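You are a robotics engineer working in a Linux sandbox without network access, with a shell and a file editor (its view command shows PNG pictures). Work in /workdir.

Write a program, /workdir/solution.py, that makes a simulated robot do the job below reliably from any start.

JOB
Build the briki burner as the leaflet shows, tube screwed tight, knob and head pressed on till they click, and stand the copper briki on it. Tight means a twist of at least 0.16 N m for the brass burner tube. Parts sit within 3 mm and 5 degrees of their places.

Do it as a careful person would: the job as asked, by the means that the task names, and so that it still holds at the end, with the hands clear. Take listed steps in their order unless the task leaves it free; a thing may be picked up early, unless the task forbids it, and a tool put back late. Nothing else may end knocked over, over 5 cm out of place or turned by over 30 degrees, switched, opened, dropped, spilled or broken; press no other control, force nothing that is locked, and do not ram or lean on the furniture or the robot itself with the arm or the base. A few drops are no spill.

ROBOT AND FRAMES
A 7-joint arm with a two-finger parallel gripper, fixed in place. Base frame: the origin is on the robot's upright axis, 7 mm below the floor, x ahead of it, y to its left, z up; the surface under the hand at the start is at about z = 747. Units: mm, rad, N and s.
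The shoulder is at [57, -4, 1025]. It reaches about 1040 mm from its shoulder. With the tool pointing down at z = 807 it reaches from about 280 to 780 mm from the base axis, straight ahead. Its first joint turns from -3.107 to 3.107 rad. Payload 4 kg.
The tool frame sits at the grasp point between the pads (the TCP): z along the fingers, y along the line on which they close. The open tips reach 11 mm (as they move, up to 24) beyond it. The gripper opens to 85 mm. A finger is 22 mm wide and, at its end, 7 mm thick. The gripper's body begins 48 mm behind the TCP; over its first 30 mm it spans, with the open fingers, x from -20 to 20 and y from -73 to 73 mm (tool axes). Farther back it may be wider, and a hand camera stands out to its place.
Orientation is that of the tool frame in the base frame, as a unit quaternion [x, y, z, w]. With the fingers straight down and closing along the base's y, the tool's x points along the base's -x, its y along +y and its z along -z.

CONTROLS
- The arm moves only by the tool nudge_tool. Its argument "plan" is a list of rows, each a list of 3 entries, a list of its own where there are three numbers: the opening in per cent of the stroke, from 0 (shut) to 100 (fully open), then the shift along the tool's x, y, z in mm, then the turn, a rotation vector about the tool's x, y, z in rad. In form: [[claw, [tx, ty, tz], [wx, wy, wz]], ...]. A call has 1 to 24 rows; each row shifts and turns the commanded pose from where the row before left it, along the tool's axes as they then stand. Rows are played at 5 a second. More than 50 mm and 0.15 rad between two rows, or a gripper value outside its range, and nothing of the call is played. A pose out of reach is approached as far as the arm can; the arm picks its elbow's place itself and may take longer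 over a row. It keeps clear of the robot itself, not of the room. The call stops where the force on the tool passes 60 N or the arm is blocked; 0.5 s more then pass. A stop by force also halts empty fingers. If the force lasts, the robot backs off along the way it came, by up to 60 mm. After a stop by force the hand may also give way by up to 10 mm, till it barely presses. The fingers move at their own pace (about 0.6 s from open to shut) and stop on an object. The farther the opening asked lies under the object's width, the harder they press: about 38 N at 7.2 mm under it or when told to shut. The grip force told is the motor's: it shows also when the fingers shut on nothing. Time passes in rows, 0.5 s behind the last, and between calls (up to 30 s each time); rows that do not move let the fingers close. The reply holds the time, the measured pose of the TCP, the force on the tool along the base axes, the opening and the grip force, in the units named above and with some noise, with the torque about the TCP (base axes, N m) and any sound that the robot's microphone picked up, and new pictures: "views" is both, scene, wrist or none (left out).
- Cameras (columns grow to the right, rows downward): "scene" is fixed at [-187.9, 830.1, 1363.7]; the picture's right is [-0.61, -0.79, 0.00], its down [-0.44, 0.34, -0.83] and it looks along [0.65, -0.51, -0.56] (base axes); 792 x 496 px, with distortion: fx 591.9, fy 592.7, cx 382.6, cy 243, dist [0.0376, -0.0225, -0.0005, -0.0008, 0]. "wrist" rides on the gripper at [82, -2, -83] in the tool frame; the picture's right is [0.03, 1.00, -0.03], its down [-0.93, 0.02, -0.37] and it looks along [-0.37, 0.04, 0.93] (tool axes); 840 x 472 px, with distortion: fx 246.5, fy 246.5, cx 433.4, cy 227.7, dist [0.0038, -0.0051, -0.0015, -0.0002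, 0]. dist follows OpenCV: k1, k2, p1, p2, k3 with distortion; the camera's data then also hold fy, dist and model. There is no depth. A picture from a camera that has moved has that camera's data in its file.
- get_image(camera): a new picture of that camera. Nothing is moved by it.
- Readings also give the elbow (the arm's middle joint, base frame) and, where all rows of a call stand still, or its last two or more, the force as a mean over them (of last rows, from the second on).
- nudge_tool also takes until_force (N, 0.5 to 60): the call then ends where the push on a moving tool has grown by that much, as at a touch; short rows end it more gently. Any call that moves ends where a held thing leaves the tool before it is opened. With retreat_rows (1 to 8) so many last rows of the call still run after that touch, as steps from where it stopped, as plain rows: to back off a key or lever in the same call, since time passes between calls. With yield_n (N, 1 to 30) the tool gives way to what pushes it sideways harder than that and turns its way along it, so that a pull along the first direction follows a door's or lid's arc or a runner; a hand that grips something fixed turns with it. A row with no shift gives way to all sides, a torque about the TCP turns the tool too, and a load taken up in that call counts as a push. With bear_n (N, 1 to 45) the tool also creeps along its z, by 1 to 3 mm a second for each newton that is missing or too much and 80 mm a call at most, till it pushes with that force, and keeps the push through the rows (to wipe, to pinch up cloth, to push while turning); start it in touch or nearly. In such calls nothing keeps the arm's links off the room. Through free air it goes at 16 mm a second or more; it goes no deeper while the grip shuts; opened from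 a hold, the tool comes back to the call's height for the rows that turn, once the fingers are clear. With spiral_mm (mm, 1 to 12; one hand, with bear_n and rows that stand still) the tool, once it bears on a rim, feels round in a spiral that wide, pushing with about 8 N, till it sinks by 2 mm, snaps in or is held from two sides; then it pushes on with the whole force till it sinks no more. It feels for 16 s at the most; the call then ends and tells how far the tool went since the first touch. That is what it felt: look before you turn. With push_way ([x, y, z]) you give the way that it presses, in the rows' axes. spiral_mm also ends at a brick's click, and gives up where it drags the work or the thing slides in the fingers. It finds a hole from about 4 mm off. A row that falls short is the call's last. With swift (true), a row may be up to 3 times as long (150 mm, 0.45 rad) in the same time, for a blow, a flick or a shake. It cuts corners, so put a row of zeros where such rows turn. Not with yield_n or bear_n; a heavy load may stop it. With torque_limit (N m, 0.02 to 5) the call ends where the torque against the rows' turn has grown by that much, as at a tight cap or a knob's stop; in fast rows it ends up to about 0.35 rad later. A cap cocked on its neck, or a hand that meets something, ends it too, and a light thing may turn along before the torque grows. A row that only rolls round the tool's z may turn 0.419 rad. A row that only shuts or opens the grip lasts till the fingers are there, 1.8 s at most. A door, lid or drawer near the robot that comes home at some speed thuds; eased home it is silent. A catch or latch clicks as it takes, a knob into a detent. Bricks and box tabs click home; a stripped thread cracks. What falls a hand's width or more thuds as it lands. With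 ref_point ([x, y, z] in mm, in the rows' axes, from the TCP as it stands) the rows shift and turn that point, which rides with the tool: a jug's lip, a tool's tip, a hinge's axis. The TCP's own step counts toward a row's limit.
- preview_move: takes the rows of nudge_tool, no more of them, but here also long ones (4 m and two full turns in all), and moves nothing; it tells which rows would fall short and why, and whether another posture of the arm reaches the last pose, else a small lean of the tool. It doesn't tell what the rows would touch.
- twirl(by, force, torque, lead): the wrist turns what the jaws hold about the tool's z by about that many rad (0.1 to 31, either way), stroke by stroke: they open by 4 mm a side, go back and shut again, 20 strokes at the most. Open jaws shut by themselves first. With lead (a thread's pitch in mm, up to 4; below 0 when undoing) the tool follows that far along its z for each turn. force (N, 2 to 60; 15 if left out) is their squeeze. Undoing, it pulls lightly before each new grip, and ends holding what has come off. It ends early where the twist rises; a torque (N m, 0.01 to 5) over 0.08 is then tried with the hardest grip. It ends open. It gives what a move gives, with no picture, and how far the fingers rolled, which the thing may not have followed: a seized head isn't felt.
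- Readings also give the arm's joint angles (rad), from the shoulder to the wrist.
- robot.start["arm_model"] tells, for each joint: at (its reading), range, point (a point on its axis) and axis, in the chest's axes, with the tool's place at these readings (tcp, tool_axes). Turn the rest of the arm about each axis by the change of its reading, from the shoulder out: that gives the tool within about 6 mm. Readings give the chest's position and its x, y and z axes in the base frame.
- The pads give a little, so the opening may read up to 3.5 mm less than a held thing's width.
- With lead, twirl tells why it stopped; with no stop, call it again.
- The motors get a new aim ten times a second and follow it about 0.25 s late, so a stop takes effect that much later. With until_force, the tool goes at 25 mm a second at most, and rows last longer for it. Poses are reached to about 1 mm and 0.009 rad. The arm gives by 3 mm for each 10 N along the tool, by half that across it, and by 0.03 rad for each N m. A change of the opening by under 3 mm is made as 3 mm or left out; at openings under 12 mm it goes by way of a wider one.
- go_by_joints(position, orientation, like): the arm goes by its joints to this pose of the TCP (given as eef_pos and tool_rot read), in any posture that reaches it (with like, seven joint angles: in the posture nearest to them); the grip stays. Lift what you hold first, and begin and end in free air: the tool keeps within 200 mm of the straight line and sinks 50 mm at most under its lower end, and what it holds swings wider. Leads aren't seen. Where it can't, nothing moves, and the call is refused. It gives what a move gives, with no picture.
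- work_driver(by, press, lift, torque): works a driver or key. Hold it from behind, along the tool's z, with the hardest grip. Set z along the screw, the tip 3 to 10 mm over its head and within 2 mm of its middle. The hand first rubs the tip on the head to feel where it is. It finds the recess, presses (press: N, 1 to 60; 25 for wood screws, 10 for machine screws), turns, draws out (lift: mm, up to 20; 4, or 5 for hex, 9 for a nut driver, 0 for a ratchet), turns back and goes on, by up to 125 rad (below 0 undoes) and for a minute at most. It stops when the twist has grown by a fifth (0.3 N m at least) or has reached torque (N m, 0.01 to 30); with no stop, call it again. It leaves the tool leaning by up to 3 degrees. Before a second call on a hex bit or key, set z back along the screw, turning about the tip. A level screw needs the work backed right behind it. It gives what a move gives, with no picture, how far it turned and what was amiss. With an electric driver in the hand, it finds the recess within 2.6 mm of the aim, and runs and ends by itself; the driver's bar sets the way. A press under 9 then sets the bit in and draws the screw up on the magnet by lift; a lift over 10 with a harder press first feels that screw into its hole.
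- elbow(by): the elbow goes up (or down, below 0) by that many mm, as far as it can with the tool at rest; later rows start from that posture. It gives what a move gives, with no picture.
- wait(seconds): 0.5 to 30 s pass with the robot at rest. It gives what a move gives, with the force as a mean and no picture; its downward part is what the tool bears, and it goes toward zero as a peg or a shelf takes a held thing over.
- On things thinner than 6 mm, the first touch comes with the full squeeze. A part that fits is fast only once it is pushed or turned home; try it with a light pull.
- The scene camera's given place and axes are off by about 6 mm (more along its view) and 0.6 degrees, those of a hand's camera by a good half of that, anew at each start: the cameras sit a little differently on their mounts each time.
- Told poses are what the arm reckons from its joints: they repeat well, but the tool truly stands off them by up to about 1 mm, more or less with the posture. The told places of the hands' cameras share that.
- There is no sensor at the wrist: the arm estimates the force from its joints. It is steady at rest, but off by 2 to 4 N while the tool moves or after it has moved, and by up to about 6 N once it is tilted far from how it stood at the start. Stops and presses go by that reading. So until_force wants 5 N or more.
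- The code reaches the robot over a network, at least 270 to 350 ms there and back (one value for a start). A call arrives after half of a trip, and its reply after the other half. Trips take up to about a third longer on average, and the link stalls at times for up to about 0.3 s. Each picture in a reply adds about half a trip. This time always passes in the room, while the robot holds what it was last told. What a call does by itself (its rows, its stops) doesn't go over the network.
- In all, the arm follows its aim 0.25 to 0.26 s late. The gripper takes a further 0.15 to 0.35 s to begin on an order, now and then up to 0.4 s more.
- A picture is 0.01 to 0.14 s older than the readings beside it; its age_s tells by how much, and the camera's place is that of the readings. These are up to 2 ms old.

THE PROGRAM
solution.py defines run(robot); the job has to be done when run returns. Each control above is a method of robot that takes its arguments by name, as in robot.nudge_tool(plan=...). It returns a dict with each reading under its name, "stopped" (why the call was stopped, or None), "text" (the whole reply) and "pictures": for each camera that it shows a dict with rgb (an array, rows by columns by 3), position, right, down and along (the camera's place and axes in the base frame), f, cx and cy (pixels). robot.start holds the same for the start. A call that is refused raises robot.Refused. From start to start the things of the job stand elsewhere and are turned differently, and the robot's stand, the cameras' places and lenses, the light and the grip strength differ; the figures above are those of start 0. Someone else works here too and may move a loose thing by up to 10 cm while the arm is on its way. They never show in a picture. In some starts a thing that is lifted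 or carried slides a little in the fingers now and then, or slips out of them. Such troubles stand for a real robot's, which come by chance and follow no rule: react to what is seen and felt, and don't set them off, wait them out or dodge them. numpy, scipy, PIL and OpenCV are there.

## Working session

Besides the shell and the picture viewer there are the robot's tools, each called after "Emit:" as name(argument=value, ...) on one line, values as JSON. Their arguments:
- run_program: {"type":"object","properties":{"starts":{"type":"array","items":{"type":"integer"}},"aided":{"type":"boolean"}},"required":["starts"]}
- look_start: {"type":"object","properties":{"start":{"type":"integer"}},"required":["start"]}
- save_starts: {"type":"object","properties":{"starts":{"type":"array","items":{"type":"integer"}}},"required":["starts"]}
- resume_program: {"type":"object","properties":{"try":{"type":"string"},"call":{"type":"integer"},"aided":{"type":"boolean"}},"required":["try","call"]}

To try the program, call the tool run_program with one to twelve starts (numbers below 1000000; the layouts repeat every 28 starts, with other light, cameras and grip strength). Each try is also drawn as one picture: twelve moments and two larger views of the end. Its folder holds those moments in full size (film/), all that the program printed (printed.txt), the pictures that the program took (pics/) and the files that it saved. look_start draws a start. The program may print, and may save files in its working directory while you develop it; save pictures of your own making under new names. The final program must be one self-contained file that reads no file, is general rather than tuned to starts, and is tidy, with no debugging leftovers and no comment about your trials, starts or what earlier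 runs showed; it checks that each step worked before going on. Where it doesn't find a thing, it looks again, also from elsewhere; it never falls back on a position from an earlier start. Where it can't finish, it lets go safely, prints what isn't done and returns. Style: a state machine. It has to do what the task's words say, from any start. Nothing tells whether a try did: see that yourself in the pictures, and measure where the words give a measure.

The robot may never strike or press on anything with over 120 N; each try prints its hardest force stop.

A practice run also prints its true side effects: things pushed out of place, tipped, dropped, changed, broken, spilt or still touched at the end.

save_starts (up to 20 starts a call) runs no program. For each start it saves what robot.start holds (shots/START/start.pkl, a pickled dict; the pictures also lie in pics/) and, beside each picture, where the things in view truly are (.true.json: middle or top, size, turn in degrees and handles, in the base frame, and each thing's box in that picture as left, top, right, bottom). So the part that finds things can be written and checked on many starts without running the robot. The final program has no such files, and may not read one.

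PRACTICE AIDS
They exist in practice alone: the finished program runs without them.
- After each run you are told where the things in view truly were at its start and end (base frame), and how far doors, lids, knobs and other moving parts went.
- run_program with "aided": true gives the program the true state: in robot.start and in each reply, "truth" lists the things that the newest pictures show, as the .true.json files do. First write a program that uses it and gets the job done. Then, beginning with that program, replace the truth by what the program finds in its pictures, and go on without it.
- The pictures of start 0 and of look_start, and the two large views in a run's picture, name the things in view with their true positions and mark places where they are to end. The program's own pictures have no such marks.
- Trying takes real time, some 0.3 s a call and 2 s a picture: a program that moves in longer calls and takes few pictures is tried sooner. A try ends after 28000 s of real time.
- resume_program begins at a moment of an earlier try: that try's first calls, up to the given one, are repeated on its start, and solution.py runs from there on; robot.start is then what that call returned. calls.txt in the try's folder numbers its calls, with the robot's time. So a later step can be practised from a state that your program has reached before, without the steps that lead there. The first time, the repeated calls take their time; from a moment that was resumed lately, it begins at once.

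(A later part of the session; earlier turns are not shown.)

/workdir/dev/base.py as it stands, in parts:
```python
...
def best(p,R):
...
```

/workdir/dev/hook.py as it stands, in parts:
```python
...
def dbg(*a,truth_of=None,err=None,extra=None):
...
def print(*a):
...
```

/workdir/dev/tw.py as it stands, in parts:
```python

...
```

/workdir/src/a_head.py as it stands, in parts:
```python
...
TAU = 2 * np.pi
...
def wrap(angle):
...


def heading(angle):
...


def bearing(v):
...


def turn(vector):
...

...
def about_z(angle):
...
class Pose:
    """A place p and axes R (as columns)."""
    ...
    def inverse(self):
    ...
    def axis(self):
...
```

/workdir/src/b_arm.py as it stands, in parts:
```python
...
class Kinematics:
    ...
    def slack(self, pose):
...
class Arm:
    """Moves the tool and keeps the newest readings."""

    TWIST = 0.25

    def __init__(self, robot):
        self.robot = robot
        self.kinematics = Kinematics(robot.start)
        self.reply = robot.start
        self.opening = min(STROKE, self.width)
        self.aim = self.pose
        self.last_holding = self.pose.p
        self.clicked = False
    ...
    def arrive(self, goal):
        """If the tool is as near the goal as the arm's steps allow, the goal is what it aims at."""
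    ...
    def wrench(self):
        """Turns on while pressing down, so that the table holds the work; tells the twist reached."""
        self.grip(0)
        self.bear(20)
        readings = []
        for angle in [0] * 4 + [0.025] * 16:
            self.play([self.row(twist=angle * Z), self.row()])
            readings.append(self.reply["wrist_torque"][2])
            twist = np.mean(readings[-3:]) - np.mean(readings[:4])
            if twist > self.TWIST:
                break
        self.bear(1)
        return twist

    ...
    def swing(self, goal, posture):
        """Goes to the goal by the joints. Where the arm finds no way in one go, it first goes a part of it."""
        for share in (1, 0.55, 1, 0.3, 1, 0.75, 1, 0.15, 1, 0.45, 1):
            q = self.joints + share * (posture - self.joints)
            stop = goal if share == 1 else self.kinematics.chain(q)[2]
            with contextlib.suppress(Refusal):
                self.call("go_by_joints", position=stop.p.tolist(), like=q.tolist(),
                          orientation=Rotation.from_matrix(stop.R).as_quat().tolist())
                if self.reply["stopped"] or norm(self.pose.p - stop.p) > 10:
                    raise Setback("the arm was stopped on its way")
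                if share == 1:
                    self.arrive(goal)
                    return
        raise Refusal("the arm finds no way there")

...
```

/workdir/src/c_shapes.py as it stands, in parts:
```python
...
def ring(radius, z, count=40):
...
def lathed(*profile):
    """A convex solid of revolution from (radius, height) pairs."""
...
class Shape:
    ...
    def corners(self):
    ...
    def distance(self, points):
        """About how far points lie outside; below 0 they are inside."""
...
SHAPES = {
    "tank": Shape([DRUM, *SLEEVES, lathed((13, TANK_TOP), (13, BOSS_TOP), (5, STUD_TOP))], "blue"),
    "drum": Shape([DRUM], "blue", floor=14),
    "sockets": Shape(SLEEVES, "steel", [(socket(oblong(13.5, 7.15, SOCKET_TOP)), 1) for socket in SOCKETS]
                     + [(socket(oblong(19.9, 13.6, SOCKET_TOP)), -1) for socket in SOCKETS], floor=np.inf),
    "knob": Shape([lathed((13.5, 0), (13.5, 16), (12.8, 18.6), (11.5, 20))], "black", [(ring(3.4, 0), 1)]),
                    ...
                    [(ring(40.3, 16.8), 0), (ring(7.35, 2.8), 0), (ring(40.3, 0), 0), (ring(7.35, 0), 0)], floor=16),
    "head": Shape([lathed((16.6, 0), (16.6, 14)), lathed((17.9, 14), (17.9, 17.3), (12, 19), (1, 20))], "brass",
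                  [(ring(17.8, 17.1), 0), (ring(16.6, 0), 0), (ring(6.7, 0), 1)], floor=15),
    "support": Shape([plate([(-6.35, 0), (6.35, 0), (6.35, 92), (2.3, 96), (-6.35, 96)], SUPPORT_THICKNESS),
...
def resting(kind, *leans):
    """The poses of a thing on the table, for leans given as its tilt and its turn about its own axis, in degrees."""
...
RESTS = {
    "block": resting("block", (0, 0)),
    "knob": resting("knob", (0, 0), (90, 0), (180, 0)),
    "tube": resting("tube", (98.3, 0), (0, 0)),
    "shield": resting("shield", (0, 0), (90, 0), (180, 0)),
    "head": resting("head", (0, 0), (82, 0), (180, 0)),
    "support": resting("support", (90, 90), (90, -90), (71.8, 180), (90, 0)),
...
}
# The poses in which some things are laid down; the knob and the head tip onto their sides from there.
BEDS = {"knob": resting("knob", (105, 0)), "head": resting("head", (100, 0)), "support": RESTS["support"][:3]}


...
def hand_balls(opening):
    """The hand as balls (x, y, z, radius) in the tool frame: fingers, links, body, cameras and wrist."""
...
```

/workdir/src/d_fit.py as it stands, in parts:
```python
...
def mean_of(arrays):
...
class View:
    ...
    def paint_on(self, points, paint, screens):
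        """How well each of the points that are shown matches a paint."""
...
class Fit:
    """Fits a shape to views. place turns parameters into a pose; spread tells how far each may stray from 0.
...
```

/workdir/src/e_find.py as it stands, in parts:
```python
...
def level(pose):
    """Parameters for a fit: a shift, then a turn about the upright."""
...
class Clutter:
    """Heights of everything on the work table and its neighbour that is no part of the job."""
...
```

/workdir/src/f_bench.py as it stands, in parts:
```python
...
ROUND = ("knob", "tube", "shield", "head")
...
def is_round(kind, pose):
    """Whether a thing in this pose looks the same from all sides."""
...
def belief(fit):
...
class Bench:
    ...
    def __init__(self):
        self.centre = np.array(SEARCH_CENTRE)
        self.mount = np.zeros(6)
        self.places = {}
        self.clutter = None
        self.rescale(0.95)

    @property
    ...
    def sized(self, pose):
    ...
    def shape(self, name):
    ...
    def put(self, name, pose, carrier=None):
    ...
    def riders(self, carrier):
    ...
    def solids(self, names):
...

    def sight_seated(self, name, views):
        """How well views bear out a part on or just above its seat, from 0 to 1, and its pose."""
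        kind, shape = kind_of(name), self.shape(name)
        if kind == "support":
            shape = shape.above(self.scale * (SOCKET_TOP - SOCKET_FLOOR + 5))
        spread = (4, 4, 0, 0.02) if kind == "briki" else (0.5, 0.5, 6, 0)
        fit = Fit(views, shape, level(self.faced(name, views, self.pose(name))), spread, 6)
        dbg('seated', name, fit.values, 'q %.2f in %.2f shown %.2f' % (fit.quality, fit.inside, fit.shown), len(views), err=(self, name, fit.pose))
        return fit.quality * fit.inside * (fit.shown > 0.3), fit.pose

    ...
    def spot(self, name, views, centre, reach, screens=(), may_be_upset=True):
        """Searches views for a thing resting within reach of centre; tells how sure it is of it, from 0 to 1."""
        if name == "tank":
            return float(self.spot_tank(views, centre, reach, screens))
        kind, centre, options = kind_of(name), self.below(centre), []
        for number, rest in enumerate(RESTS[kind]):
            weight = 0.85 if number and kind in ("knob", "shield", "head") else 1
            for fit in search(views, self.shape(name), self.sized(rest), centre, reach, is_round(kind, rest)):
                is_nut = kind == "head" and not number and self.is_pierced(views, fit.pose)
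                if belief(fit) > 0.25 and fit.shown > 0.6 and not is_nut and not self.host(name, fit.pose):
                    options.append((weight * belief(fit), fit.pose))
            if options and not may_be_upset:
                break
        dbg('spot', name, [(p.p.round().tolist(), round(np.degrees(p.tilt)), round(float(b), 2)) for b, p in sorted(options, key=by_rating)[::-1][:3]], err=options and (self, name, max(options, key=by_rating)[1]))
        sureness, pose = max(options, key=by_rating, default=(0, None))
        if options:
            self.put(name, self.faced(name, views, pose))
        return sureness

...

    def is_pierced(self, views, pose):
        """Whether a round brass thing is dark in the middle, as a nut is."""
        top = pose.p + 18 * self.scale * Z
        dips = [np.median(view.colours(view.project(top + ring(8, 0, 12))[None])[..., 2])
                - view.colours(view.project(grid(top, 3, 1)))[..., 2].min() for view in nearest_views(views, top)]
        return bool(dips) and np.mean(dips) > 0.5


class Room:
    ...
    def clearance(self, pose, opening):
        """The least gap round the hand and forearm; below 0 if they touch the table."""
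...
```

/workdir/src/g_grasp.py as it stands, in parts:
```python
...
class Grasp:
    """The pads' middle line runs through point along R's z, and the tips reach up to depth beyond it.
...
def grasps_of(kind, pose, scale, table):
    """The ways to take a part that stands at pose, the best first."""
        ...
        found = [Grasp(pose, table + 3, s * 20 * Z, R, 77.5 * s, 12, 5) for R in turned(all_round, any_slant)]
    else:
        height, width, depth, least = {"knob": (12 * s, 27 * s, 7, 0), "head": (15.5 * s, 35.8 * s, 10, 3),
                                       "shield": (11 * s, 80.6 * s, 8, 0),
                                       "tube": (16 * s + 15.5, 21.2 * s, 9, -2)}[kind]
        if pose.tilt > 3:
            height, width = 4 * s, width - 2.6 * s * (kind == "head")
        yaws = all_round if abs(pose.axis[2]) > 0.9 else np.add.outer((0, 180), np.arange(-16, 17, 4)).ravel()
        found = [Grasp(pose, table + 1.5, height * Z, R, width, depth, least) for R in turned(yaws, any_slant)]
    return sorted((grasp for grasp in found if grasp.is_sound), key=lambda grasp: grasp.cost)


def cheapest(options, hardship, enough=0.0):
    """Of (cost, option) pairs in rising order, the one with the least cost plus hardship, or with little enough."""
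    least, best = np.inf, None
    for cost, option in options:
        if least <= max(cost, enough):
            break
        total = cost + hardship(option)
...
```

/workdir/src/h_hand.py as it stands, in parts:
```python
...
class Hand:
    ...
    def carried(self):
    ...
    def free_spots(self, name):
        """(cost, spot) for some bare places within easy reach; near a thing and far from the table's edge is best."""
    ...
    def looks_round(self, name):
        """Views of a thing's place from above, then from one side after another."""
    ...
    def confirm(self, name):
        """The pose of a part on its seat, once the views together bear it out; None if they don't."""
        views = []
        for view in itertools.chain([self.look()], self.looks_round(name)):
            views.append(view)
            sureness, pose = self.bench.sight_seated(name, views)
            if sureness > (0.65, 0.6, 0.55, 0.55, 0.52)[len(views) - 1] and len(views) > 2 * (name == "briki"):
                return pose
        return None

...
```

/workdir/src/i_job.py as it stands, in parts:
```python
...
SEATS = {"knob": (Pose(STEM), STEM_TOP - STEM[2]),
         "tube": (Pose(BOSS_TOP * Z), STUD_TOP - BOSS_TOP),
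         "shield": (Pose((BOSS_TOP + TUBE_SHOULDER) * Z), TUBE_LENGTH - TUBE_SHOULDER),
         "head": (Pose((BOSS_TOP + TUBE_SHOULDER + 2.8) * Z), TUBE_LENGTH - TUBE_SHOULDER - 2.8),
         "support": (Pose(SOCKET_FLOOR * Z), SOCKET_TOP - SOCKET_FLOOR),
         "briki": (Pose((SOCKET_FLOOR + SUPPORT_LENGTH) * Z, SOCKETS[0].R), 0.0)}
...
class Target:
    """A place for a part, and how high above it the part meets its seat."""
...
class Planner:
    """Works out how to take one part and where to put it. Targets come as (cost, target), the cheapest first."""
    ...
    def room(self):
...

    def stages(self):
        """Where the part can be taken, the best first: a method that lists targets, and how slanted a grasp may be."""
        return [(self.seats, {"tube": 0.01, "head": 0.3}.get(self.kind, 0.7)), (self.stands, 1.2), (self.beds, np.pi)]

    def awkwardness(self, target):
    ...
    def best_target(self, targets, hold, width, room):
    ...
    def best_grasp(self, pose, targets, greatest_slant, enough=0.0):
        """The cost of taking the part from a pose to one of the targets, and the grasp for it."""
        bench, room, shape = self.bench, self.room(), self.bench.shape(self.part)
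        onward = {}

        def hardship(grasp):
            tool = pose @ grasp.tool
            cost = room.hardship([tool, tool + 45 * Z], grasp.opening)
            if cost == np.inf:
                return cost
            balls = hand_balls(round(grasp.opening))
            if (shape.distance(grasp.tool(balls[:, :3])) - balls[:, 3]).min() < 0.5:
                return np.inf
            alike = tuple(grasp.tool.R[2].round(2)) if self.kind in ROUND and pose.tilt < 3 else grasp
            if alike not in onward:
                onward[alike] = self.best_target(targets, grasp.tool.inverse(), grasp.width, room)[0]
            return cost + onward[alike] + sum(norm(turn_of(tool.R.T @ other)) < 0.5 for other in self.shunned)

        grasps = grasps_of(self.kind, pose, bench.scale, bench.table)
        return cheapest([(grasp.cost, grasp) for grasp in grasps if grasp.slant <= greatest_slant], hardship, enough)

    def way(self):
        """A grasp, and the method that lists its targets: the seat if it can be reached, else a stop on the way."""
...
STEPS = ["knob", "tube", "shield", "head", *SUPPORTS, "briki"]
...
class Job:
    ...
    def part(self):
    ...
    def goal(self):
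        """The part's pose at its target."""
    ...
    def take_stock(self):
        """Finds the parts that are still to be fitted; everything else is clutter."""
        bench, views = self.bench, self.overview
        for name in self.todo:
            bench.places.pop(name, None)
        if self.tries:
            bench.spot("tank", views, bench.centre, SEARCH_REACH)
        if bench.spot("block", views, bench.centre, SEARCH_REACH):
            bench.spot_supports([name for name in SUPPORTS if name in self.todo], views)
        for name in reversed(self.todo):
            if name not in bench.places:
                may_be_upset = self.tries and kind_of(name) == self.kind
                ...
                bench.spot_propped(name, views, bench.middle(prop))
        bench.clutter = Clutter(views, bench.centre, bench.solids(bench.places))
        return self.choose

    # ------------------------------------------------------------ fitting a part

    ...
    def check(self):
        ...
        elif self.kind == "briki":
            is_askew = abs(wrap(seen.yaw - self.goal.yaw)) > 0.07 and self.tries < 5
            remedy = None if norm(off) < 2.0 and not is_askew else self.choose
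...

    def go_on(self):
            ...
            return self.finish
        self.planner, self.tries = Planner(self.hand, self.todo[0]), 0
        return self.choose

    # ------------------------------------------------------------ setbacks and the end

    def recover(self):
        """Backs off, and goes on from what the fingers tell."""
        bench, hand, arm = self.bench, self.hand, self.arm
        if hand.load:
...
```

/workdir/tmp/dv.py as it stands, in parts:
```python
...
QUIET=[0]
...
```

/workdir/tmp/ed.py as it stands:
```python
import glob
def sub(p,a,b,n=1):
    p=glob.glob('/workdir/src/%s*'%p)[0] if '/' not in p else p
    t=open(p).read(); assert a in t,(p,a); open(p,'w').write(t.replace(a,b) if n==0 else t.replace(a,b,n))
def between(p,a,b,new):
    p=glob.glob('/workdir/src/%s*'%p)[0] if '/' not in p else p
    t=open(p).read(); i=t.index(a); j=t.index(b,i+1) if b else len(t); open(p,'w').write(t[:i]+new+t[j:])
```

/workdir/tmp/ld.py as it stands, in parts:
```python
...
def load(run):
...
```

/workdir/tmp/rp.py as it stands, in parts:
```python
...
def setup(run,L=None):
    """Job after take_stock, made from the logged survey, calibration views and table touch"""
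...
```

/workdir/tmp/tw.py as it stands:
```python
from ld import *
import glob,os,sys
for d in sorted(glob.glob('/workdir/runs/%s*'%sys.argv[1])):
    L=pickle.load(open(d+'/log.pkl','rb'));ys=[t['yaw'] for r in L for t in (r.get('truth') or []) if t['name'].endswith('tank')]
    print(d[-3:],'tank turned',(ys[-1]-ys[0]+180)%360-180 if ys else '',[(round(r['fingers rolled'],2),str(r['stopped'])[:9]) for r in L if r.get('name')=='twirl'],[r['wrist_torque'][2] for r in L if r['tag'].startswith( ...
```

```bash
cd /workdir/tmp; python3 - <<'E'
import pickle,numpy as np,glob
np.set_printoptions(suppress=True,precision=2,linewidth=200)
L=pickle.load(open('../runs/043_start131/log.pkl','rb'))
for r in L:
    if r.get('name')=='go_by_joints' and 180<r['time']<290: print(round(r['time']),np.array(r['joint angles']),'like',np.array(r['args']['like']),r['eef_pos'])
print(np.array(L[0]['arm_model']['range']).T)
E
sed -n 120,146p ../runs/043_start131/out.txt | tr -s ' ' | cut -c1-130
```

```text
196 [ 1.18  0.45 -0.    1.8  -0.    0.59  0.01] like [ 1.19  0.45  0.    1.8  -0.    0.59  0.  ] [254.3, 480.3, 911.4]
204 [ 1.41  1.11 -0.02  0.68  0.4   1.73  0.79] like [1.41 1.11 0.   0.68 0.39 1.73 0.8 ] [264.4, 549.3, 877.7]
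221 [ 1.46  0.79 -0.05  0.9  -0.38  0.93  0.93] like [ 1.45  0.79 -0.06  0.89 -0.37  0.93  0.91] [26.7, 772.4, 1040.7]
225 [ 1.61  0.65  0.    1.36 -1.   -0.11  0.82] like [ 1.6   0.65 -0.03  1.36 -1.06 -0.12  0.89] [53.2, 826.1, 1110.7]
229 [ 1.68  0.57 -0.01  1.61 -1.42 -0.69  0.86] like [ 1.68  0.58  0.    1.62 -1.41 -0.7   0.85] [176.8, 713.5, 1082.1]
230 [ 1.68  0.56 -0.02  1.67 -1.51 -0.85  0.87] like [ 1.7   0.56 -0.    1.68 -1.52 -0.84  0.86] [205.9, 664.9, 1070.6]
233 [ 1.7   0.55 -0.02  1.7  -1.54 -0.9   0.86] like [ 1.69  0.55 -0.02  1.7  -1.55 -0.9   0.87] [214.8, 645.5, 1066.5]
237 [ 1.71  0.52 -0.02  1.73 -1.62 -0.99  0.9 ] like [ 1.71  0.52 -0.01  1.72 -1.62 -0.99  0.9 ] [229.2, 611.5, 1073.1]
240 [ 1.71  0.52 -0.01  1.74 -1.64 -1.02  0.9 ] like [ 1.71  0.52 -0.01  1.74 -1.64 -1.02  0.9 ] [233.9, 598.5, 1072.4]
244 [ 1.67  0.48 -0.08  1.74 -1.68 -1.1   0.96] like [ 1.68  0.48 -0.06  1.73 -1.7  -1.09  0.97] [241.2, 576.7, 1092.1]
250 [ 1.67  0.44 -0.09  1.71 -1.74 -1.15  1.04] like [ 1.68  0.44 -0.06  1.71 -1.75 -1.14  1.05] [245.7, 561.2, 1113.4]
252 [ 1.67  0.44 -0.09  1.72 -1.75 -1.17  1.04] like [ 1.68  0.44 -0.07  1.72 -1.75 -1.16  1.05] [247.2, 556.0, 1112.6]
258 [ 1.66  0.41 -0.09  1.69 -1.78 -1.19  1.11] like [ 1.67  0.41 -0.08  1.69 -1.78 -1.19  1.11] [249.6, 550.2, 1133.4]
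265 [ 1.62  0.39 -0.15  1.66 -1.79 -1.23  1.17] like [ 1.64  0.39 -0.13  1.65 -1.8  -1.23  1.17] [250.4, 546.3, 1152.5]
270 [ 1.62  0.37 -0.16  1.62 -1.82 -1.26  1.23] like [ 1.63  0.37 -0.14  1.61 -1.82 -1.25  1.23] [251.2, 543.5, 1172.9]
276 [ 1.61  0.35 -0.17  1.57 -1.84 -1.28  1.28] like [ 1.63  0.35 -0.14  1.57 -1.85 -1.28  1.29] [251.8, 540.6, 1193.3]
283 [ 1.73  0.83 -0.01  1.92 -1.56 -1.15  0.43] like [ 1.74  0.83  0.    1.91 -1.57 -1.14  0.44] [257.0, 523.0, 901.0]
[[-3.05 -2.2  -3.05  0.03 -3.05 -2.04 -3.05]
 [ 3.05  2.2   3.05  2.53  3.05  2.04  3.05]]
 #64 grip<release t188 [270.2, 535.0, 768.4] F [-1.4, -0.1, 1.2] w 26.2 q3 -0.07
 #65 go<move<release t189 [273.2, 530.2, 789.8] F [-1.9, -1.4, 1.4] w 26.2 q3 -0.07
 #66 go<move<rise t191 [273.0, 531.1, 839.8] F [-2.3, 2.0, 1.2] w 26.2 q3 -0.06
STATE find tube
 #67 swing<travel<look_at t196 [254.3, 480.3, 911.4] F [-1.8, 0.9, 0.4] w 26.2 q3 -0.00
spot tube [([289.0, 517.0, 757.0], 98, 0.73)] ERR [-0.1 0.3 -0.5] 67.3 tilt 97
STATE choose tube
grasp seats inf None
grasp stands 1.78 1.18
STATE approach tube
 #68 grip<approach t199 [254.2, 480.3, 911.1] F [-1.7, 0.9, 0.4] w 38.5 q3 -0.00
 #69 swing<travel<approach t204 [264.4, 549.3, 877.7] F [-0.5, -4.0, 0.5] w 38.5 q3 -0.02
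sight tube [ 0.21 -0.77 0. -0.02] q 0.79 in 0.98 shown 1.00 ERR [ 0.4 -0.2 -0.5] 66.3 tilt 97
 #70 go<move<approach t206 [265.0, 548.3, 813.2] F [-0.7, -2.4, -0.3] w 38.5 q3 -0.02
sight tube [ 0.21 -0.23 0. 0. ] q 0.81 in 0.98 shown 1.00 ERR [ 0.6 -0.5 -0.5] 66.5 tilt 97
STATE pick tube
 #71 go<move<pick t207 [265.1, 548.4, 803.3] F [-1.1, -1.9, -0.7] w 38.5 q3 -0.02
 #72 go<feel<pick {'until_force': 10} t210 [265.0, 548.3, 767.9] F [-0.8, -1.7, -2.5] w 38.5 q3 -0.02
 #73 grip<pick t212 [265.1, 548.3, 768.2] F [-0.6, -1.5, -2.4] w 20.3 q3 -0.02
 #74 go<move<rise t214 [265.0, 548.2, 814.0] F [-0.6, -3.0, -2.3] w 20.3 q3 -0.02
STATE carry tube
 #75 go<move<travel t217 [265.4, 548.1, 1052.4] F [-0.8, -0.7, -2.4] w 20.3 q3 -0.09
 #76 swing<travel<carry t221 [26.7, 772.4, 1040.7] F [-3.5, -0.4, 1.4] w 20.3 q3 -0.05
 #77 swing<travel<carry t225 [53.2, 826.1, 1110.7] F [-4.5, -0.2, 0.3] w 20.3 q3 0.00
 REFUSED go_by_joints it found no way there; nothing moved
 #78 swing<travel<carry t229 [176.8, 713.5, 1082.1] F [-3.4, -0.7, 1.8] w 20.3 q3 -0.01
 REFUSED go_by_joints it found no way there; nothing moved
```

```bash
cd /workdir/tmp; python3 - <<'E'
import pickle,numpy as np,glob
np.set_printoptions(suppress=True,precision=2,linewidth=200)
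for d in sorted(glob.glob('../runs/043*')+glob.glob('../runs/038*')+glob.glob('../runs/034*')):
    L=pickle.load(open(d+'/log.pkl','rb'));o=open(d+'/out.txt').read()
    print(d[8:],o.count('REFUSED'),[np.array(r['joint angles'])[4:6].round(1).tolist() for r in L if r['tag'].startswith('grip<release') and (abs(r['joint angles'][4])>.5 or r['joint angles'][5]<.5)])
E
```

```text
034_start85 0 [[0.6, 1.2]]
034_start86 0 [[1.7, -1.2]]
034_start87 2 [[-1.8, -1.2], [-1.7, -1.2]]
034_start88 0 [[-1.6, -1.0]]
034_start89 1 [[-1.9, -1.2]]
034_start90 0 [[1.5, -1.2], [-2.1, 1.0]]
034_start91 0 [[1.5, 0.8]]
034_start92 1 [[-1.9, -1.2]]
034_start93 0 [[-1.2, -0.9], [-1.4, 1.2], [-1.3, 1.3]]
034_start94 1 [[1.2, 1.2]]
034_start95 0 []
034_start96 0 [[1.6, -1.0]]
038_start100 3 [[-0.8, -1.2]]
038_start112 1 [[1.5, 0.7]]
038_start113 1 [[-1.1, 1.5], [-0.9, 0.6]]
038_start114 0 [[1.7, -1.2]]
038_start115 0 [[-1.3, -1.2]]
038_start116 1 [[1.7, -1.0], [-2.0, 0.8]]
038_start117 0 [[1.6, -1.1]]
038_start118 0 [[0.6, -1.0]]
038_start119 1 [[1.4, 0.8]]
038_start120 0 [[-1.5, -1.2]]
038_start121 0 [[1.3, 1.0]]
038_start122 0 [[-1.5, -1.1]]
043_start103 4 [[-1.5, -1.1], [0.7, 1.3]]
043_start120 1 [[-1.8, -1.2]]
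043_start123 0 [[-1.3, 0.9]]
043_start124 0 [[1.7, -1.0]]
043_start125 1 [[1.4, 0.9]]
043_start126 0 [[1.5, -1.1]]
043_start127 1 [[-1.3, -1.1]]
043_start128 36 [[1.1, -1.1]]
043_start129 0 [[1.4, 0.8]]
043_start130 1 [[-1.4, -1.2]]
043_start131 76 [[-1.5, -1.1], [-0.8, 0.6]]
043_start64 0 [[-1.9, -1.3]]
```

```bash
cd /workdir; grep -n -B1 -A1 "REFUSED" runs/043_start128/out.txt | grep -v REFUSED | tr -s ' ' | cut -c1-130 | head -40; cd tmp; python3 - <<'E'
import pickle,numpy as np,glob
np.set_printoptions(suppress=True,precision=2,linewidth=200)
L=pickle.load(open('../runs/043_start128/log.pkl','rb'))
for r in L:
    if r.get('name')=='go_by_joints' and 120<r['time']<290: print(round(r['time']),r['tag'],np.array(r['joint angles']),'like',np.array(r['args']['like']),r['eef_pos'])
E
```

```text
402-spot head [([35.0, 642.0, 754.0], 180, 0.26), ([119.0, 558.0, 754.0], 180, 0.25), ([38.0, 651.0, 751.0], 82, 0.24)] ERR [-525.
404- #180 swing<travel<look_at t788 [74.7, 550.7, 979.2] F [-2.5, 0.3, -2.8] w 49.6 q3 -0.04
406- #181 swing<travel<look_at t790 [63.3, 546.1, 991.5] F [-0.9, 0.8, 0.3] w 49.6 q3 -0.05
408- #182 swing<travel<look_at t793 [43.8, 535.8, 1014.9] F [-2.8, 0.7, -0.2] w 49.6 q3 -0.05
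410- #183 swing<travel<look_at t794 [42.6, 536.0, 1016.0] F [-1.0, -0.6, -1.2] w 49.6 q3 -0.05
412- #184 swing<travel<look_at t796 [40.1, 533.8, 1018.6] F [-2.2, 1.2, -0.4] w 49.6 q3 -0.02
415- #185 swing<travel<look_at t798 [39.3, 532.4, 1020.5] F [-2.8, 1.1, -0.5] w 49.6 q3 -0.02
417- #186 swing<travel<look_at t799 [39.7, 532.5, 1021.2] F [-1.8, 1.2, -1.0] w 49.6 q3 -0.03
419- #187 swing<travel<look_at t801 [38.2, 532.2, 1022.5] F [-1.8, 1.0, 0.5] w 49.6 q3 -0.03
421- #188 swing<travel<look_at t802 [38.2, 532.4, 1022.3] F [-1.9, 1.2, 0.5] w 49.6 q3 -0.03
423- #189 swing<travel<look_at t804 [38.2, 532.4, 1022.3] F [-2.0, 1.2, 0.5] w 49.6 q3 -0.03
426- #190 swing<travel<look_at t806 [38.2, 532.4, 1022.3] F [-1.9, 1.2, 0.5] w 49.6 q3 -0.03
428- #191 swing<travel<look_at t807 [38.2, 532.4, 1022.3] F [-1.9, 1.2, 0.5] w 49.6 q3 -0.03
430- #192 swing<travel<look_at t809 [37.7, 531.1, 1022.4] F [0.0, 0.0, -0.5] w 49.6 q3 -0.03
432- #193 swing<travel<look_at t810 [37.7, 531.1, 1022.2] F [0.0, 0.0, -0.5] w 49.6 q3 -0.03
434- #194 swing<travel<look_at t812 [37.7, 531.1, 1022.2] F [0.0, 0.0, -0.5] w 49.6 q3 -0.03
437- #195 swing<travel<look_at t814 [37.7, 531.1, 1022.2] F [0.1, 0.0, -0.5] w 49.6 q3 -0.03
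439- #196 swing<travel<look_at t815 [37.7, 531.1, 1022.2] F [0.1, -0.1, -0.6] w 49.6 q3 -0.03
441- #197 swing<travel<look_at t817 [37.7, 531.1, 1022.2] F [0.0, 0.0, -0.6] w 49.6 q3 -0.03
443- #198 swing<travel<look_at t818 [37.7, 531.1, 1022.2] F [0.0, -0.1, -0.6] w 49.6 q3 -0.03
445- #199 swing<travel<look_at t820 [37.7, 531.1, 1022.2] F [0.0, -0.1, -0.6] w 49.6 q3 -0.03
448- #200 swing<travel<look_at t822 [37.7, 531.1, 1022.2] F [0.0, -0.1, -0.5] w 49.6 q3 -0.03
450- #201 swing<travel<look_at t823 [37.7, 531.1, 1022.2] F [0.0, 0.0, -0.6] w 49.6 q3 -0.03
452- #202 swing<travel<look_at t825 [37.7, 531.1, 1022.2] F [0.0, -0.1, -0.6] w 49.6 q3 -0.03
454- #203 swing<travel<look_at t826 [37.7, 531.1, 1022.2] F [0.0, 0.0, -0.6] w 49.6 q3 -0.03
456- #204 swing<travel<look_at t828 [37.7, 531.1, 1022.2] F [0.1, 0.0, -0.5] w 49.6 q3 -0.03
458- #205 go<move<travel t829 [37.5, 531.6, 1027.4] F [-2.0, 0.4, 1.2] w 49.6 q3 -0.03
460- #206 swing<travel<look_at t831 [37.5, 531.5, 1026.9] F [-2.1, 0.5, 1.2] w 49.6 q3 -0.03
462- #207 swing<travel<look_at t832 [38.6, 531.8, 1025.8] F [-2.0, 1.1, 0.2] w 49.6 q3 -0.03
464- #208 swing<travel<look_at t834 [38.6, 531.8, 1025.9] F [-2.0, 1.0, 0.3] w 49.6 q3 -0.03
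466- #209 swing<travel<look_at t835 [38.7, 531.8, 1025.9] F [-2.1, 1.1, 0.3] w 49.6 q3 -0.03
468- #210 swing<travel<look_at t837 [38.7, 531.8, 1025.9] F [-2.0, 1.0, 0.2] w 49.6 q3 -0.03
470- #211 go<move<travel t838 [38.5, 531.7, 1047.2] F [-3.3, 0.3, 0.2] w 49.6 q3 -0.04
161 swing<travel<approach [ 0.95  1.09 -0.03  0.6   0.03  1.47  0.55] like [0.96 1.09 0.   0.61 0.01 1.46 0.55] [453.4, 555.8, 871.4]
177 swing<travel<carry [ 0.9   0.94  0.    0.94 -0.01  1.27 -0.98] like [ 0.9   0.93  0.    0.95 -0.01  1.27 -0.98] [450.8, 501.5, 869.4]
194 swing<travel<look_at [ 0.92  0.57 -0.02  1.6   0.02  0.67 -0.02] like [ 0.93  0.57  0.    1.6  -0.    0.67  0.  ] [407.6, 461.8, 905.9]
200 swing<travel<look_at [ 0.92  0.88 -0.02  0.86  0.02  1.41  1.19] like [0.93 0.88 0.   0.85 0.   1.41 1.2 ] [439.9, 507.4, 933.7]
209 swing<travel<approach [ 0.66  1.18  0.02  0.54 -0.53  1.7  -0.69] like [ 0.65  1.18  0.    0.54 -0.51  1.69 -0.7 ] [463.8, 498.1, 877.9]
226 swing<travel<carry [ 0.61  0.99 -0.01  0.83  0.09  0.95 -0.76] like [ 0.61  0.99 -0.01  0.83  0.1   0.96 -0.76] [699.2, 423.6, 887.2]
230 swing<travel<carry [ 0.57  0.83 -0.01  1.38  0.64  0.   -0.59] like [ 0.57  0.82 -0.    1.38  0.73 -0.01 -0.68] [741.4, 443.7, 942.8]
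234 swing<travel<carry [ 0.5   0.65 -0.04  1.93  1.38 -0.96 -0.59] like [ 0.53  0.65  0.    1.93  1.37 -0.98 -0.59] [413.3, 498.0, 973.2]
259 swing<travel<approach [ 0.71  0.8  -0.03  1.43  0.71  0.2  -0.31] like [ 0.72  0.8  -0.02  1.43  0.67  0.19 -0.27] [650.1, 483.3, 901.4]
263 swing<travel<approach [ 0.96  0.87 -0.04  0.89  0.03  1.39 -0.12] like [ 0.98  0.87  0.    0.88  0.    1.39 -0.1 ] [412.1, 521.8, 932.3]
```

```bash
cd /workdir/tmp; python3 - <<'E'
from ed import *
# arm
sub('b_','for share in (1, 0.55, 1, 0.3, 1, 0.75, 1, 0.15, 1, 0.45, 1):','for share in (1, 0.55, 1, 0.98, 0.3, 1, 0.75, 0.98, 0.15, 1, 0.45, 0.98):')
sub('b_','''                if share == 1:
                    self.arrive(goal)''','''                if share > 0.9:
                    self.arrive(goal)''')
sub('b_','''            twist = np.mean(readings[-3:]) - np.mean(readings[:4])
''','''            twist = max(np.mean(readings[-3:]), readings[-1] - self.RIPPLE) - np.mean(readings[:4])
''')
sub('b_','''    TWIST = 0.25
''','''    TWIST = 0.25  # N m: what a thread is tightened with
    RIPPLE = 0.12  # N m: how far a single reading of the torque may be off
''')
# shapes
sub('c_','lathed((16.6, 0), (16.6, 14))','lathed((15.3, 0), (16.6, 14))')
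sub('c_','(ring(16.6, 0), 0)','(ring(15.3, 0), 0)')
sub('c_','(0, 0), (82, 0), (180, 0)','(0, 0), (79, 0), (180, 0)')
sub('c_','''# The poses in which some things are laid down; the knob and the head tip onto their sides from there.
BEDS = {"knob": resting("knob", (105, 0)), "head": resting("head", (100, 0)), "support": RESTS["support"][:3]}
''','''# The poses in which some things are laid down; from the steeper ones, the knob and the head tip onto their sides.
BEDS = {"knob": resting("knob", (90, 0), (105, 0)), "head": resting("head", (79, 0), (100, 0)),
        "support": RESTS["support"][:3]}
''')
# bench
sub('f_','''        self.clutter = None
        self.rescale''','''        self.clutter = None
        self.first_views, self.first_solids = [], []
        self.rescale''')
sub('f_','''    def sight_seated(self''','''    def centre_tank(self, views):
        """Measures the tank by its outline, for when the parts on it hide its sockets."""
        screens = self.solids(self.riders("tank"))
        fit = Fit(views, self.shapes["drum"], level(self.pose("tank")), (5, 5, 0, 0), 5, screens)
        dbg('centre', fit.values, 'q %.2f n %d in %.2f' % (fit.quality, fit.count, fit.inside), err=(self, "tank", fit.pose))
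        if fit.quality * fit.inside > 0.5:
            self.put("tank", fit.pose)

    def sight_seated(self''')
sub('f_','''                    options.append((weight * belief(fit), fit.pose))''','''                    options.append((weight * belief(fit) * (1 - 0.5 * self.staleness(name, fit.pose)), fit.pose))''')
sub('f_','''    def is_pierced(self''','''    def staleness(self, name, pose):
        """How much of a part's paint was at this pose before, when it belonged to something that is no part."""
        probes, paint = pose(self.shape(name).probes), self.shape(name).paint
        return mean_of(view.paint_on(probes, paint, self.first_solids) for view in self.first_views)

    def is_pierced(self''')
# hand
sub('h_','''            views.append(view)
            sureness, pose = self.bench.sight_seated(name, views)''','''            views.append(view)
            if len(views) > 2:
                self.bench.centre_tank(views)
            sureness, pose = self.bench.sight_seated(name, views)''')
# job
sub('i_','''        bench.clutter = Clutter(views, bench.centre, bench.solids(bench.places))
''','''        bench.clutter = Clutter(views, bench.centre, bench.solids(bench.places))
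        if not bench.first_views and all(name in bench.places for name in STEPS):
            bench.first_views, bench.first_solids = views, bench.solids(bench.places)
''')
sub('i_','abs(wrap(seen.yaw - self.goal.yaw)) > 0.07','abs(wrap(seen.yaw - self.goal.yaw)) > 0.05')
sub('i_','''        self.planner, self.tries = Planner(self.hand, self.todo[0]), 0
        return self.choose
''','''        self.planner, self.tries = Planner(self.hand, self.todo[0]), 0
        return self.centre if self.part == "briki" else self.choose

    def centre(self):
        """Measures the tank once more, since the briki in the hand will hide it."""
        self.bench.centre_tank(list(itertools.islice(self.hand.looks_round("tank"), 3)))
        return self.choose
''')
E
grep -n "wrench" -A22 ../runs/043_start126/out.txt | head -5; python3 tw.py 043 | cut -c1-260
```

```text
159:  #77 grip<wrench<tighten  t358 [400.9, 374.0, 828.9] F [-0.2, -0.8, 3.0] w 27.3 q3 0.48
160:  #78 bear<wrench<tighten {'bear_n': 20} t360 [400.9, 374.0, 828.9] F [-4.2, -5.0, 21.2] w 27.3 q3 0.48
161:  #79 wrench<tighten<screw  t361 [400.9, 373.9, 828.9] F [-4.3, -5.1, 21.2] w 27.3 q3 0.48
162:  #80 wrench<tighten<screw  t362 [400.9, 373.9, 828.9] F [-4.3, -5.2, 21.3] w 27.3 q3 0.48
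163:  #81 wrench<tighten<screw  t364 [400.9, 373.9, 828.9] F [-4.4, -5.2, 21.3] w 27.3 q3 0.48
103 tank turned -15.0 [(15.88, 'None'), (6.3, 'the twist'), (0.45, 'None')] [0.04, 0.14, 0.12, 0.13, 0.24, 0.26, 0.23, 0.21, 0.25, 0.33, 0.41]
120 tank turned -13.0 [(15.53, 'None'), (5.17, 'the twist'), (0.45, 'None')] [-0.09, 0.13, 0.17, 0.26]
123 tank turned 0.0 [(15.53, 'None'), (5.17, 'the twist'), (0.04, 'the twist')] []
124 tank turned 0.0 [(15.88, 'None'), (11.73, 'the twist'), (0.04, 'the twist')] []
125 tank turned 0.0 [(16.41, 'None'), (9.65, 'the twist'), (0.04, 'the twist')] []
126 tank turned -18.0 [(16.06, 'None'), (8.76, 'the twist'), (0.45, 'None')] [0.01, 0.39, 0.66]
127 tank turned 0.0 [(15.88, 'None'), (11.73, 'the twist'), (0.04, 'the twist')] []
128 tank turned -3.0 [(15.88, 'None'), (11.45, 'the twist'), (0.04, 'the twist')] []
129 tank turned -1.0 [(15.71, 'None'), (5.62, 'the twist'), (0.04, 'the twist')] []
130 tank turned 0.0 [(15.71, 'None'), (12.57, 'the twist'), (0.02, 'the twist')] []
131 tank turned 0.0 [(15.88, 'None'), (6.3, 'the twist'), (0.26, 'the twist')] []
t64 tank turned -14.0 [(15.53, 'None'), (5.17, 'the twist'), (0.45, 'None')] [0.14, 0.3, 0.37, 0.39, 0.46]
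```

```bash
cd /workdir/tmp; python3 - <<'E'
from ed import *
sub('g_','''        found = [Grasp(pose, table + 1.5, height * Z, R, width, depth, least) for R in turned(yaws, any_slant)]
''','''        found = [Grasp(pose, table + 1.5, height * Z, R, width, depth, least) for R in turned(yaws, any_slant)]
        if abs(pose.axis[2]) < 0.9:
            # One that has rolled against something is taken nearer to its free end, or by its two ends.
            radius, _, length = s * SHAPES[kind].corners.max(0)
            found += [Grasp(pose, table + 1.5, (height + shift) * Z, R, width, depth, least, 12, 1)
                      for R in turned((0, 180), any_slant) for shift in (-9, 5) if kind != "tube"]
            depth = min(8, 25 - radius)
            found += [Grasp(pose, table + 1.5, length / 2 * Z, turn(TAU / 4 * X) @ R, length, depth, depth - 6, 12, 1)
                      for R in turned((0, 180), any_slant)]
''')
sub('i_','''            alike = tuple(grasp.tool.R[2].round(2)) if self.kind in ROUND and pose.tilt < 3 else grasp
''','''            alike = (*grasp.tool.R[2].round(2), grasp.tool.p[2] // 4) if any_side_will_do else grasp
''')
sub('i_','''        onward = {}
''','''        any_side_will_do = self.kind in ROUND and (greatest_slant < 2 or not is_round(self.kind, pose))
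        onward = {}
''')
E
cat > t64.py <<'E'
from rp import *
import sys
QUIET[0]=1
job,L,P,V=setup('043_start128');b=job.bench
for n in STEPS[:3]: b.places[n]=('tank',b.sized(SEATS[n][0]))
b.put('tank',Pose([532.9,347.2,b.table],about_z(np.radians(-85))))
def tryit(kind,pose,tag=''):
    old=b.places[kind];b.put(kind,pose);pl=Planner(job.hand,kind);t=time.time()
    try:
        g,tg=pl.way();tool=pose@g.tool;r='%s w%.0f slant %.0f lean %.0f'%(tg.__name__,g.width,np.degrees(g.slant),180-np.degrees(tool.tilt))
        del b.places[kind];job.hand.load=kind;job.hand.hold=g.tool.inverse();job.hand.carried=lambda:pose
        r+=' then %.1f'%pl.best_target(tg(),job.hand.hold,g.width,pl.room())[0];job.hand.load=None
    except Setback as e: r='NONE'
    print(kind,tag,r,'%.0fs'%(time.time()-t),flush=True);b.places[kind]=old
tryit('head',Pose([549.8,430.6,b.table],about_z(.03))@b.sized(RESTS['head'][1]),'true')
rng=np.random.default_rng(int(sys.argv[1]))
for kind,k in [('head',1),('tube',0),('knob',1),('head',1),('head',0),('head',2)]*4:
    prop=rng.choice(['tank','tank','briki','block']);a=rng.uniform(0,TAU);y=rng.uniform(0,TAU)
    for r in np.arange(200,20,-1):
        p=Pose(b.pose(prop).p+r*heading(a),about_z(a+y))@b.sized(RESTS[kind][k])
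        if b.shape(prop).distance(b.pose(prop).inverse()(p(b.shape(kind).corners))).min()<1: break
    tryit(kind,p,'rest%d %s side %.0f yaw %.0f'%(k,prop,np.degrees(wrap(a-bearing(p.p))),np.degrees(y)))
E
(python3 t64.py 1 > o1.txt 2>&1 &  python3 t64.py 2 > o2.txt 2>&1; wait); cat o1.txt o2.txt
```

```text
head true NONE 1s
head rest1 tank side -46 yaw 52 NONE 1s
tube rest0 briki side -46 yaw 112 NONE 0s
knob rest1 block side -73 yaw 147 NONE 0s
head rest1 tank side 163 yaw 10 stands w34 slant 68 lean 11 then 0.4 1s
head rest0 block side 177 yaw 119 seats w34 slant 15 lean 15 then 0.0 0s
head rest2 block side -85 yaw 109 NONE 3s
head rest1 tank side 13 yaw 145 NONE 1s
tube rest0 tank side 36 yaw 94 beds w56 slant 90 lean 11 then 8.6 61s
knob rest1 tank side 61 yaw 175 beds w25 slant 98 lean 8 then 0.2 30s
head rest1 block side -22 yaw 346 stands w34 slant 68 lean 12 then 0.7 1s
head rest0 tank side 159 yaw 100 seats w34 slant 0 lean 0 then 0.0 0s
head rest2 briki side 25 yaw 349 NONE 0s
head rest1 tank side 8 yaw 224 NONE 1s
tube rest0 briki side -106 yaw 221 NONE 0s
knob rest1 block side -2 yaw 190 NONE 0s
head rest1 block side 147 yaw 22 stands w34 slant 23 lean 57 then 0.8 1s
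head rest0 tank side -78 yaw 213 seats w34 slant 8 lean 8 then 0.0 0s
head rest2 briki side 60 yaw 302 NONE 0s
head rest1 briki side 151 yaw 271 beds w19 slant 90 lean 13 then 0.4 6s
tube rest0 briki side 21 yaw 295 NONE 0s
knob rest1 tank side -102 yaw 69 NONE 0s
head rest1 briki side -98 yaw 69 beds w19 slant 90 lean 53 then 0.6 2s
head rest0 tank side -77 yaw 310 seats w34 slant 0 lean 0 then 0.0 0s
head rest2 tank side -70 yaw 170 NONE 1s
head true NONE 1s
head rest1 block side 84 yaw 293 beds w19 slant 90 lean 19 then 0.6 7s
tube rest0 tank side 0 yaw 216 NONE 0s
knob rest1 block side 47 yaw 20 beds w25 slant 90 lean 0 then 0.9 42s
head rest1 briki side 64 yaw 237 NONE 0s
head rest0 tank side 18 yaw 156 seats w34 slant 0 lean 0 then 0.0 0s
head rest2 briki side -148 yaw 152 NONE 1s
head rest1 tank side -40 yaw 246 beds w19 slant 90 lean 13 then 0.5 6s
tube rest0 briki side 107 yaw 67 beds w20 slant 90 lean 9 then 8.8 71s
knob rest1 tank side 147 yaw 321 seats w25 slant 38 lean 53 then 1.8 0s
head rest1 tank side -106 yaw 115 beds w19 slant 90 lean 11 then 0.6 3s
head rest0 block side 151 yaw 250 seats w34 slant 15 lean 15 then 0.0 0s
head rest2 block side 20 yaw 38 NONE 1s
head rest1 block side -54 yaw 245 NONE 0s
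tube rest0 tank side -79 yaw 232 NONE 0s
knob rest1 tank side 149 yaw 214 NONE 0s
head rest1 tank side -75 yaw 158 NONE 1s
head rest0 tank side -171 yaw 299 seats w34 slant 0 lean 0 then 0.0 0s
head rest2 block side 161 yaw 249 NONE 1s
head rest1 briki side 156 yaw 78 NONE 1s
tube rest0 tank side 3 yaw 14 beds w20 slant 105 lean 14 then 9.0 57s
knob rest1 briki side 131 yaw 323 NONE 0s
head rest1 briki side -86 yaw 139 NONE 0s
head rest0 briki side -177 yaw 276 seats w34 slant 8 lean 8 then 0.0 1s
head rest2 block side 126 yaw 71 NONE 1s
```

```bash
cd /workdir/tmp; python3 - <<'E'
from ed import *
between('g_','''        if abs(pose.axis[2]) < 0.9:''','''    return sorted((grasp''','''        if abs(pose.axis[2]) < 0.9:
            # One that has rolled against something is taken with the pads' edges, across or from end to end.
            radius, _, length = s * SHAPES[kind].corners.max(0)
            deep = min(6, 25 - radius)
            for R, shift in itertools.product(turned((0, 180), any_slant), (-7, 0, 7)):
                ends, cost = turn(TAU / 4 * X) @ R, 1 + abs(shift) / 7
                found += [Grasp(pose, table + 1.5, height * Z + shift * R[:, 0], R, width, 4, least, 9, cost),
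                          Grasp(pose, table + 1.5, length / 2 * Z + shift * ends[:, 0], ends, length, deep, -20, 9, cost)]
''')
sub('i_','''    def stages(self):''','''    def clearings(self):
        """Targets that have the part as it lies, but with more room round it."""
        R = (self.hand.carried() if self.hand.load else self.bench.pose(self.part)).R
        rest = Pose(-(self.bench.shape(self.part).corners @ R[2]).min() * Z, R)
        return [(cost, Target(None, rest + spot)) for cost, spot in self.hand.free_spots(self.part)]

    def stages(self):''')
sub('i_','''        return [(self.seats, {"tube": 0.01, "head": 0.3}.get(self.kind, 0.7)), (self.stands, 1.2), (self.beds, np.pi)]''','''        return [(self.seats, {"tube": 0.01, "head": 0.3}.get(self.kind, 0.7)), (self.stands, 1.2),
                (self.beds, np.pi), (self.clearings, np.pi)]''')
t=open('t64.py').read()
t=t.replace("old=b.places[kind];","old=dict(b.places)\n    for n in STEPS[STEPS.index(kind):4]: b.places[n]=first[n]\n    ").replace("b.places[kind]=old","b.places=old").replace("b=job.bench\n","b=job.bench;first=dict(b.places)\n")
t=t.replace("except Setback as e: r='NONE'","""except Setback as e:
        room=pl.room();best=[]
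        for g in grasps_of(kind,pose,b.scale,b.table):
            tool=pose@g.tool;B=hand_balls(round(g.opening));pts=tool(B[:,:3])
            if pl.kinematics.slack(tool)<0: continue
            f=room.trees[0][0].query(pts[B[:,3]==0])[0].min();k=(room.trees[0][0].query(pts[B[:,3]>0])[0]-B[B[:,3]>0,3]).min();c=(room.trees[1][0].query(pts,distance_upper_bound=99)[0]-B[:,3]).min()-6
            own=(b.shape(kind).distance(g.tool(B[:,:3]))-B[:,3]).min()
            best.append((min(f,k,c),f,k,c,own,room.clearance(tool,g.opening),room.clearance(tool+45*Z,g.opening)))
        r='NONE %s'%(np.round(max(best),1) if best else 'reach')""")
open('t64.py','w').write(t)
E
(python3 t64.py 1 > o1.txt 2>&1 &  python3 t64.py 2 > o2.txt 2>&1; wait); cat o1.txt o2.txt
```

```text
head true beds w19 slant 90 lean 19 then 0.3 6s
head rest1 tank side -46 yaw 52 beds w19 slant 90 lean 19 then 0.6 7s
tube rest0 briki side -46 yaw 112 NONE [-0.1  0.7 -0.1 74.7  5.1 -0.1  0.1] 1s
knob rest1 block side -73 yaw 147 beds w19 slant 90 lean 0 then 0.9 13s
head rest1 tank side 163 yaw 10 stands w34 slant 68 lean 11 then 0.4 1s
head rest0 block side 177 yaw 119 seats w34 slant 15 lean 15 then 0.0 0s
head rest2 block side -85 yaw 109 clearings w31 slant 180 lean 0 then 11.0 4s
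head rest1 tank side 13 yaw 145 NONE [ 1.   1.   3.6  inf  4.6  1.  15. ] 3s
tube rest0 tank side 36 yaw 94 beds w56 slant 90 lean 17 then 0.3 3s
knob rest1 tank side 61 yaw 175 beds w25 slant 98 lean 8 then 0.4 24s
head rest1 block side -22 yaw 346 stands w34 slant 68 lean 12 then 0.7 1s
head rest0 tank side 159 yaw 100 seats w34 slant 0 lean 0 then 0.0 0s
head rest2 briki side 25 yaw 349 NONE [-0.5  0.4 -0.5 39.6  7.7 -0.5  4.7] 1s
head rest1 tank side 8 yaw 224 NONE [ 1.4  1.4  7.7  inf  4.6  1.4 16.6] 3s
tube rest0 briki side -106 yaw 221 beds w56 slant 90 lean 17 then 0.5 4s
knob rest1 block side -2 yaw 190 NONE [ 1.2  1.2 16.9  inf  4.6  1.2 22.7] 2s
head rest1 block side 147 yaw 22 stands w34 slant 23 lean 57 then 0.8 1s
head rest0 tank side -78 yaw 213 seats w34 slant 8 lean 8 then 0.0 0s
head rest2 briki side 60 yaw 302 NONE [ 0.1  4.8  0.1 54.5  7.8  0.1  0.3] 1s
head rest1 briki side 151 yaw 271 beds w19 slant 90 lean 13 then 0.3 6s
tube rest0 briki side 21 yaw 295 NONE [-0.6  0.7 -0.6 43.   5.1 -0.6  1. ] 1s
knob rest1 tank side -102 yaw 69 NONE [ 2.5 10.9  2.5  inf  4.6 -1.  -0.8] 3s
head rest1 briki side -98 yaw 69 beds w19 slant 90 lean 13 then 0.5 7s
head rest0 tank side -77 yaw 310 seats w34 slant 0 lean 0 then 0.0 0s
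head rest2 tank side -70 yaw 170 clearings w31 slant 172 lean 8 then 10.7 2s
head true beds w19 slant 90 lean 19 then 0.3 6s
head rest1 block side 84 yaw 293 beds w19 slant 90 lean 13 then 0.7 7s
tube rest0 tank side 0 yaw 216 NONE [ 1.2  1.2  4.4  inf  0.7  1.2 10.6] 2s
knob rest1 block side 47 yaw 20 beds w25 slant 82 lean 8 then 0.8 18s
head rest1 briki side 64 yaw 237 NONE [-0.5  0.3 -0.5 55.2  9.2 -0.5  0.5] 1s
head rest0 tank side 18 yaw 156 seats w34 slant 0 lean 0 then 0.0 0s
head rest2 briki side -148 yaw 152 clearings w31 slant 172 lean 8 then 10.5 2s
head rest1 tank side -40 yaw 246 beds w19 slant 90 lean 11 then 0.6 8s
tube rest0 briki side 107 yaw 67 beds w20 slant 75 lean 25 then 0.3 3s
knob rest1 tank side 147 yaw 321 seats w25 slant 38 lean 53 then 0.5 0s
head rest1 tank side -106 yaw 115 beds w19 slant 90 lean 13 then 0.6 3s
head rest0 block side 151 yaw 250 seats w34 slant 15 lean 15 then 0.0 0s
head rest2 block side 20 yaw 38 clearings w31 slant 172 lean 8 then 10.6 2s
head rest1 block side -54 yaw 245 NONE [ 1.4  1.4 28.3  inf  4.6  1.4 28.9] 2s
tube rest0 tank side -79 yaw 232 NONE [1.9 5.7 1.9 inf 4.3 1.9 8.2] 3s
knob rest1 tank side 149 yaw 214 NONE [ 1.9  1.9 14.8  inf  4.6  1.9 11.6] 2s
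head rest1 tank side -75 yaw 158 NONE [ 1.3  1.3  4.   inf  9.2  1.3 12.7] 3s
head rest0 tank side -171 yaw 299 seats w34 slant 0 lean 0 then 0.0 0s
head rest2 block side 161 yaw 249 clearings w31 slant 128 lean 52 then 10.9 2s
head rest1 briki side 156 yaw 78 beds w19 slant 90 lean 25 then 0.4 6s
tube rest0 tank side 3 yaw 14 beds w20 slant 105 lean 7 then 0.4 3s
knob rest1 briki side 131 yaw 323 NONE [0.7 0.7 6.6 inf 4.6 0.7 3.8] 1s
head rest1 briki side -86 yaw 139 NONE [ 1.1  1.1 12.8  inf  9.2  1.1  0.7] 2s
head rest0 briki side -177 yaw 276 seats w34 slant 8 lean 8 then 0.0 0s
head rest2 block side 126 yaw 71 clearings w31 slant 165 lean 15 then 10.8 2s
```

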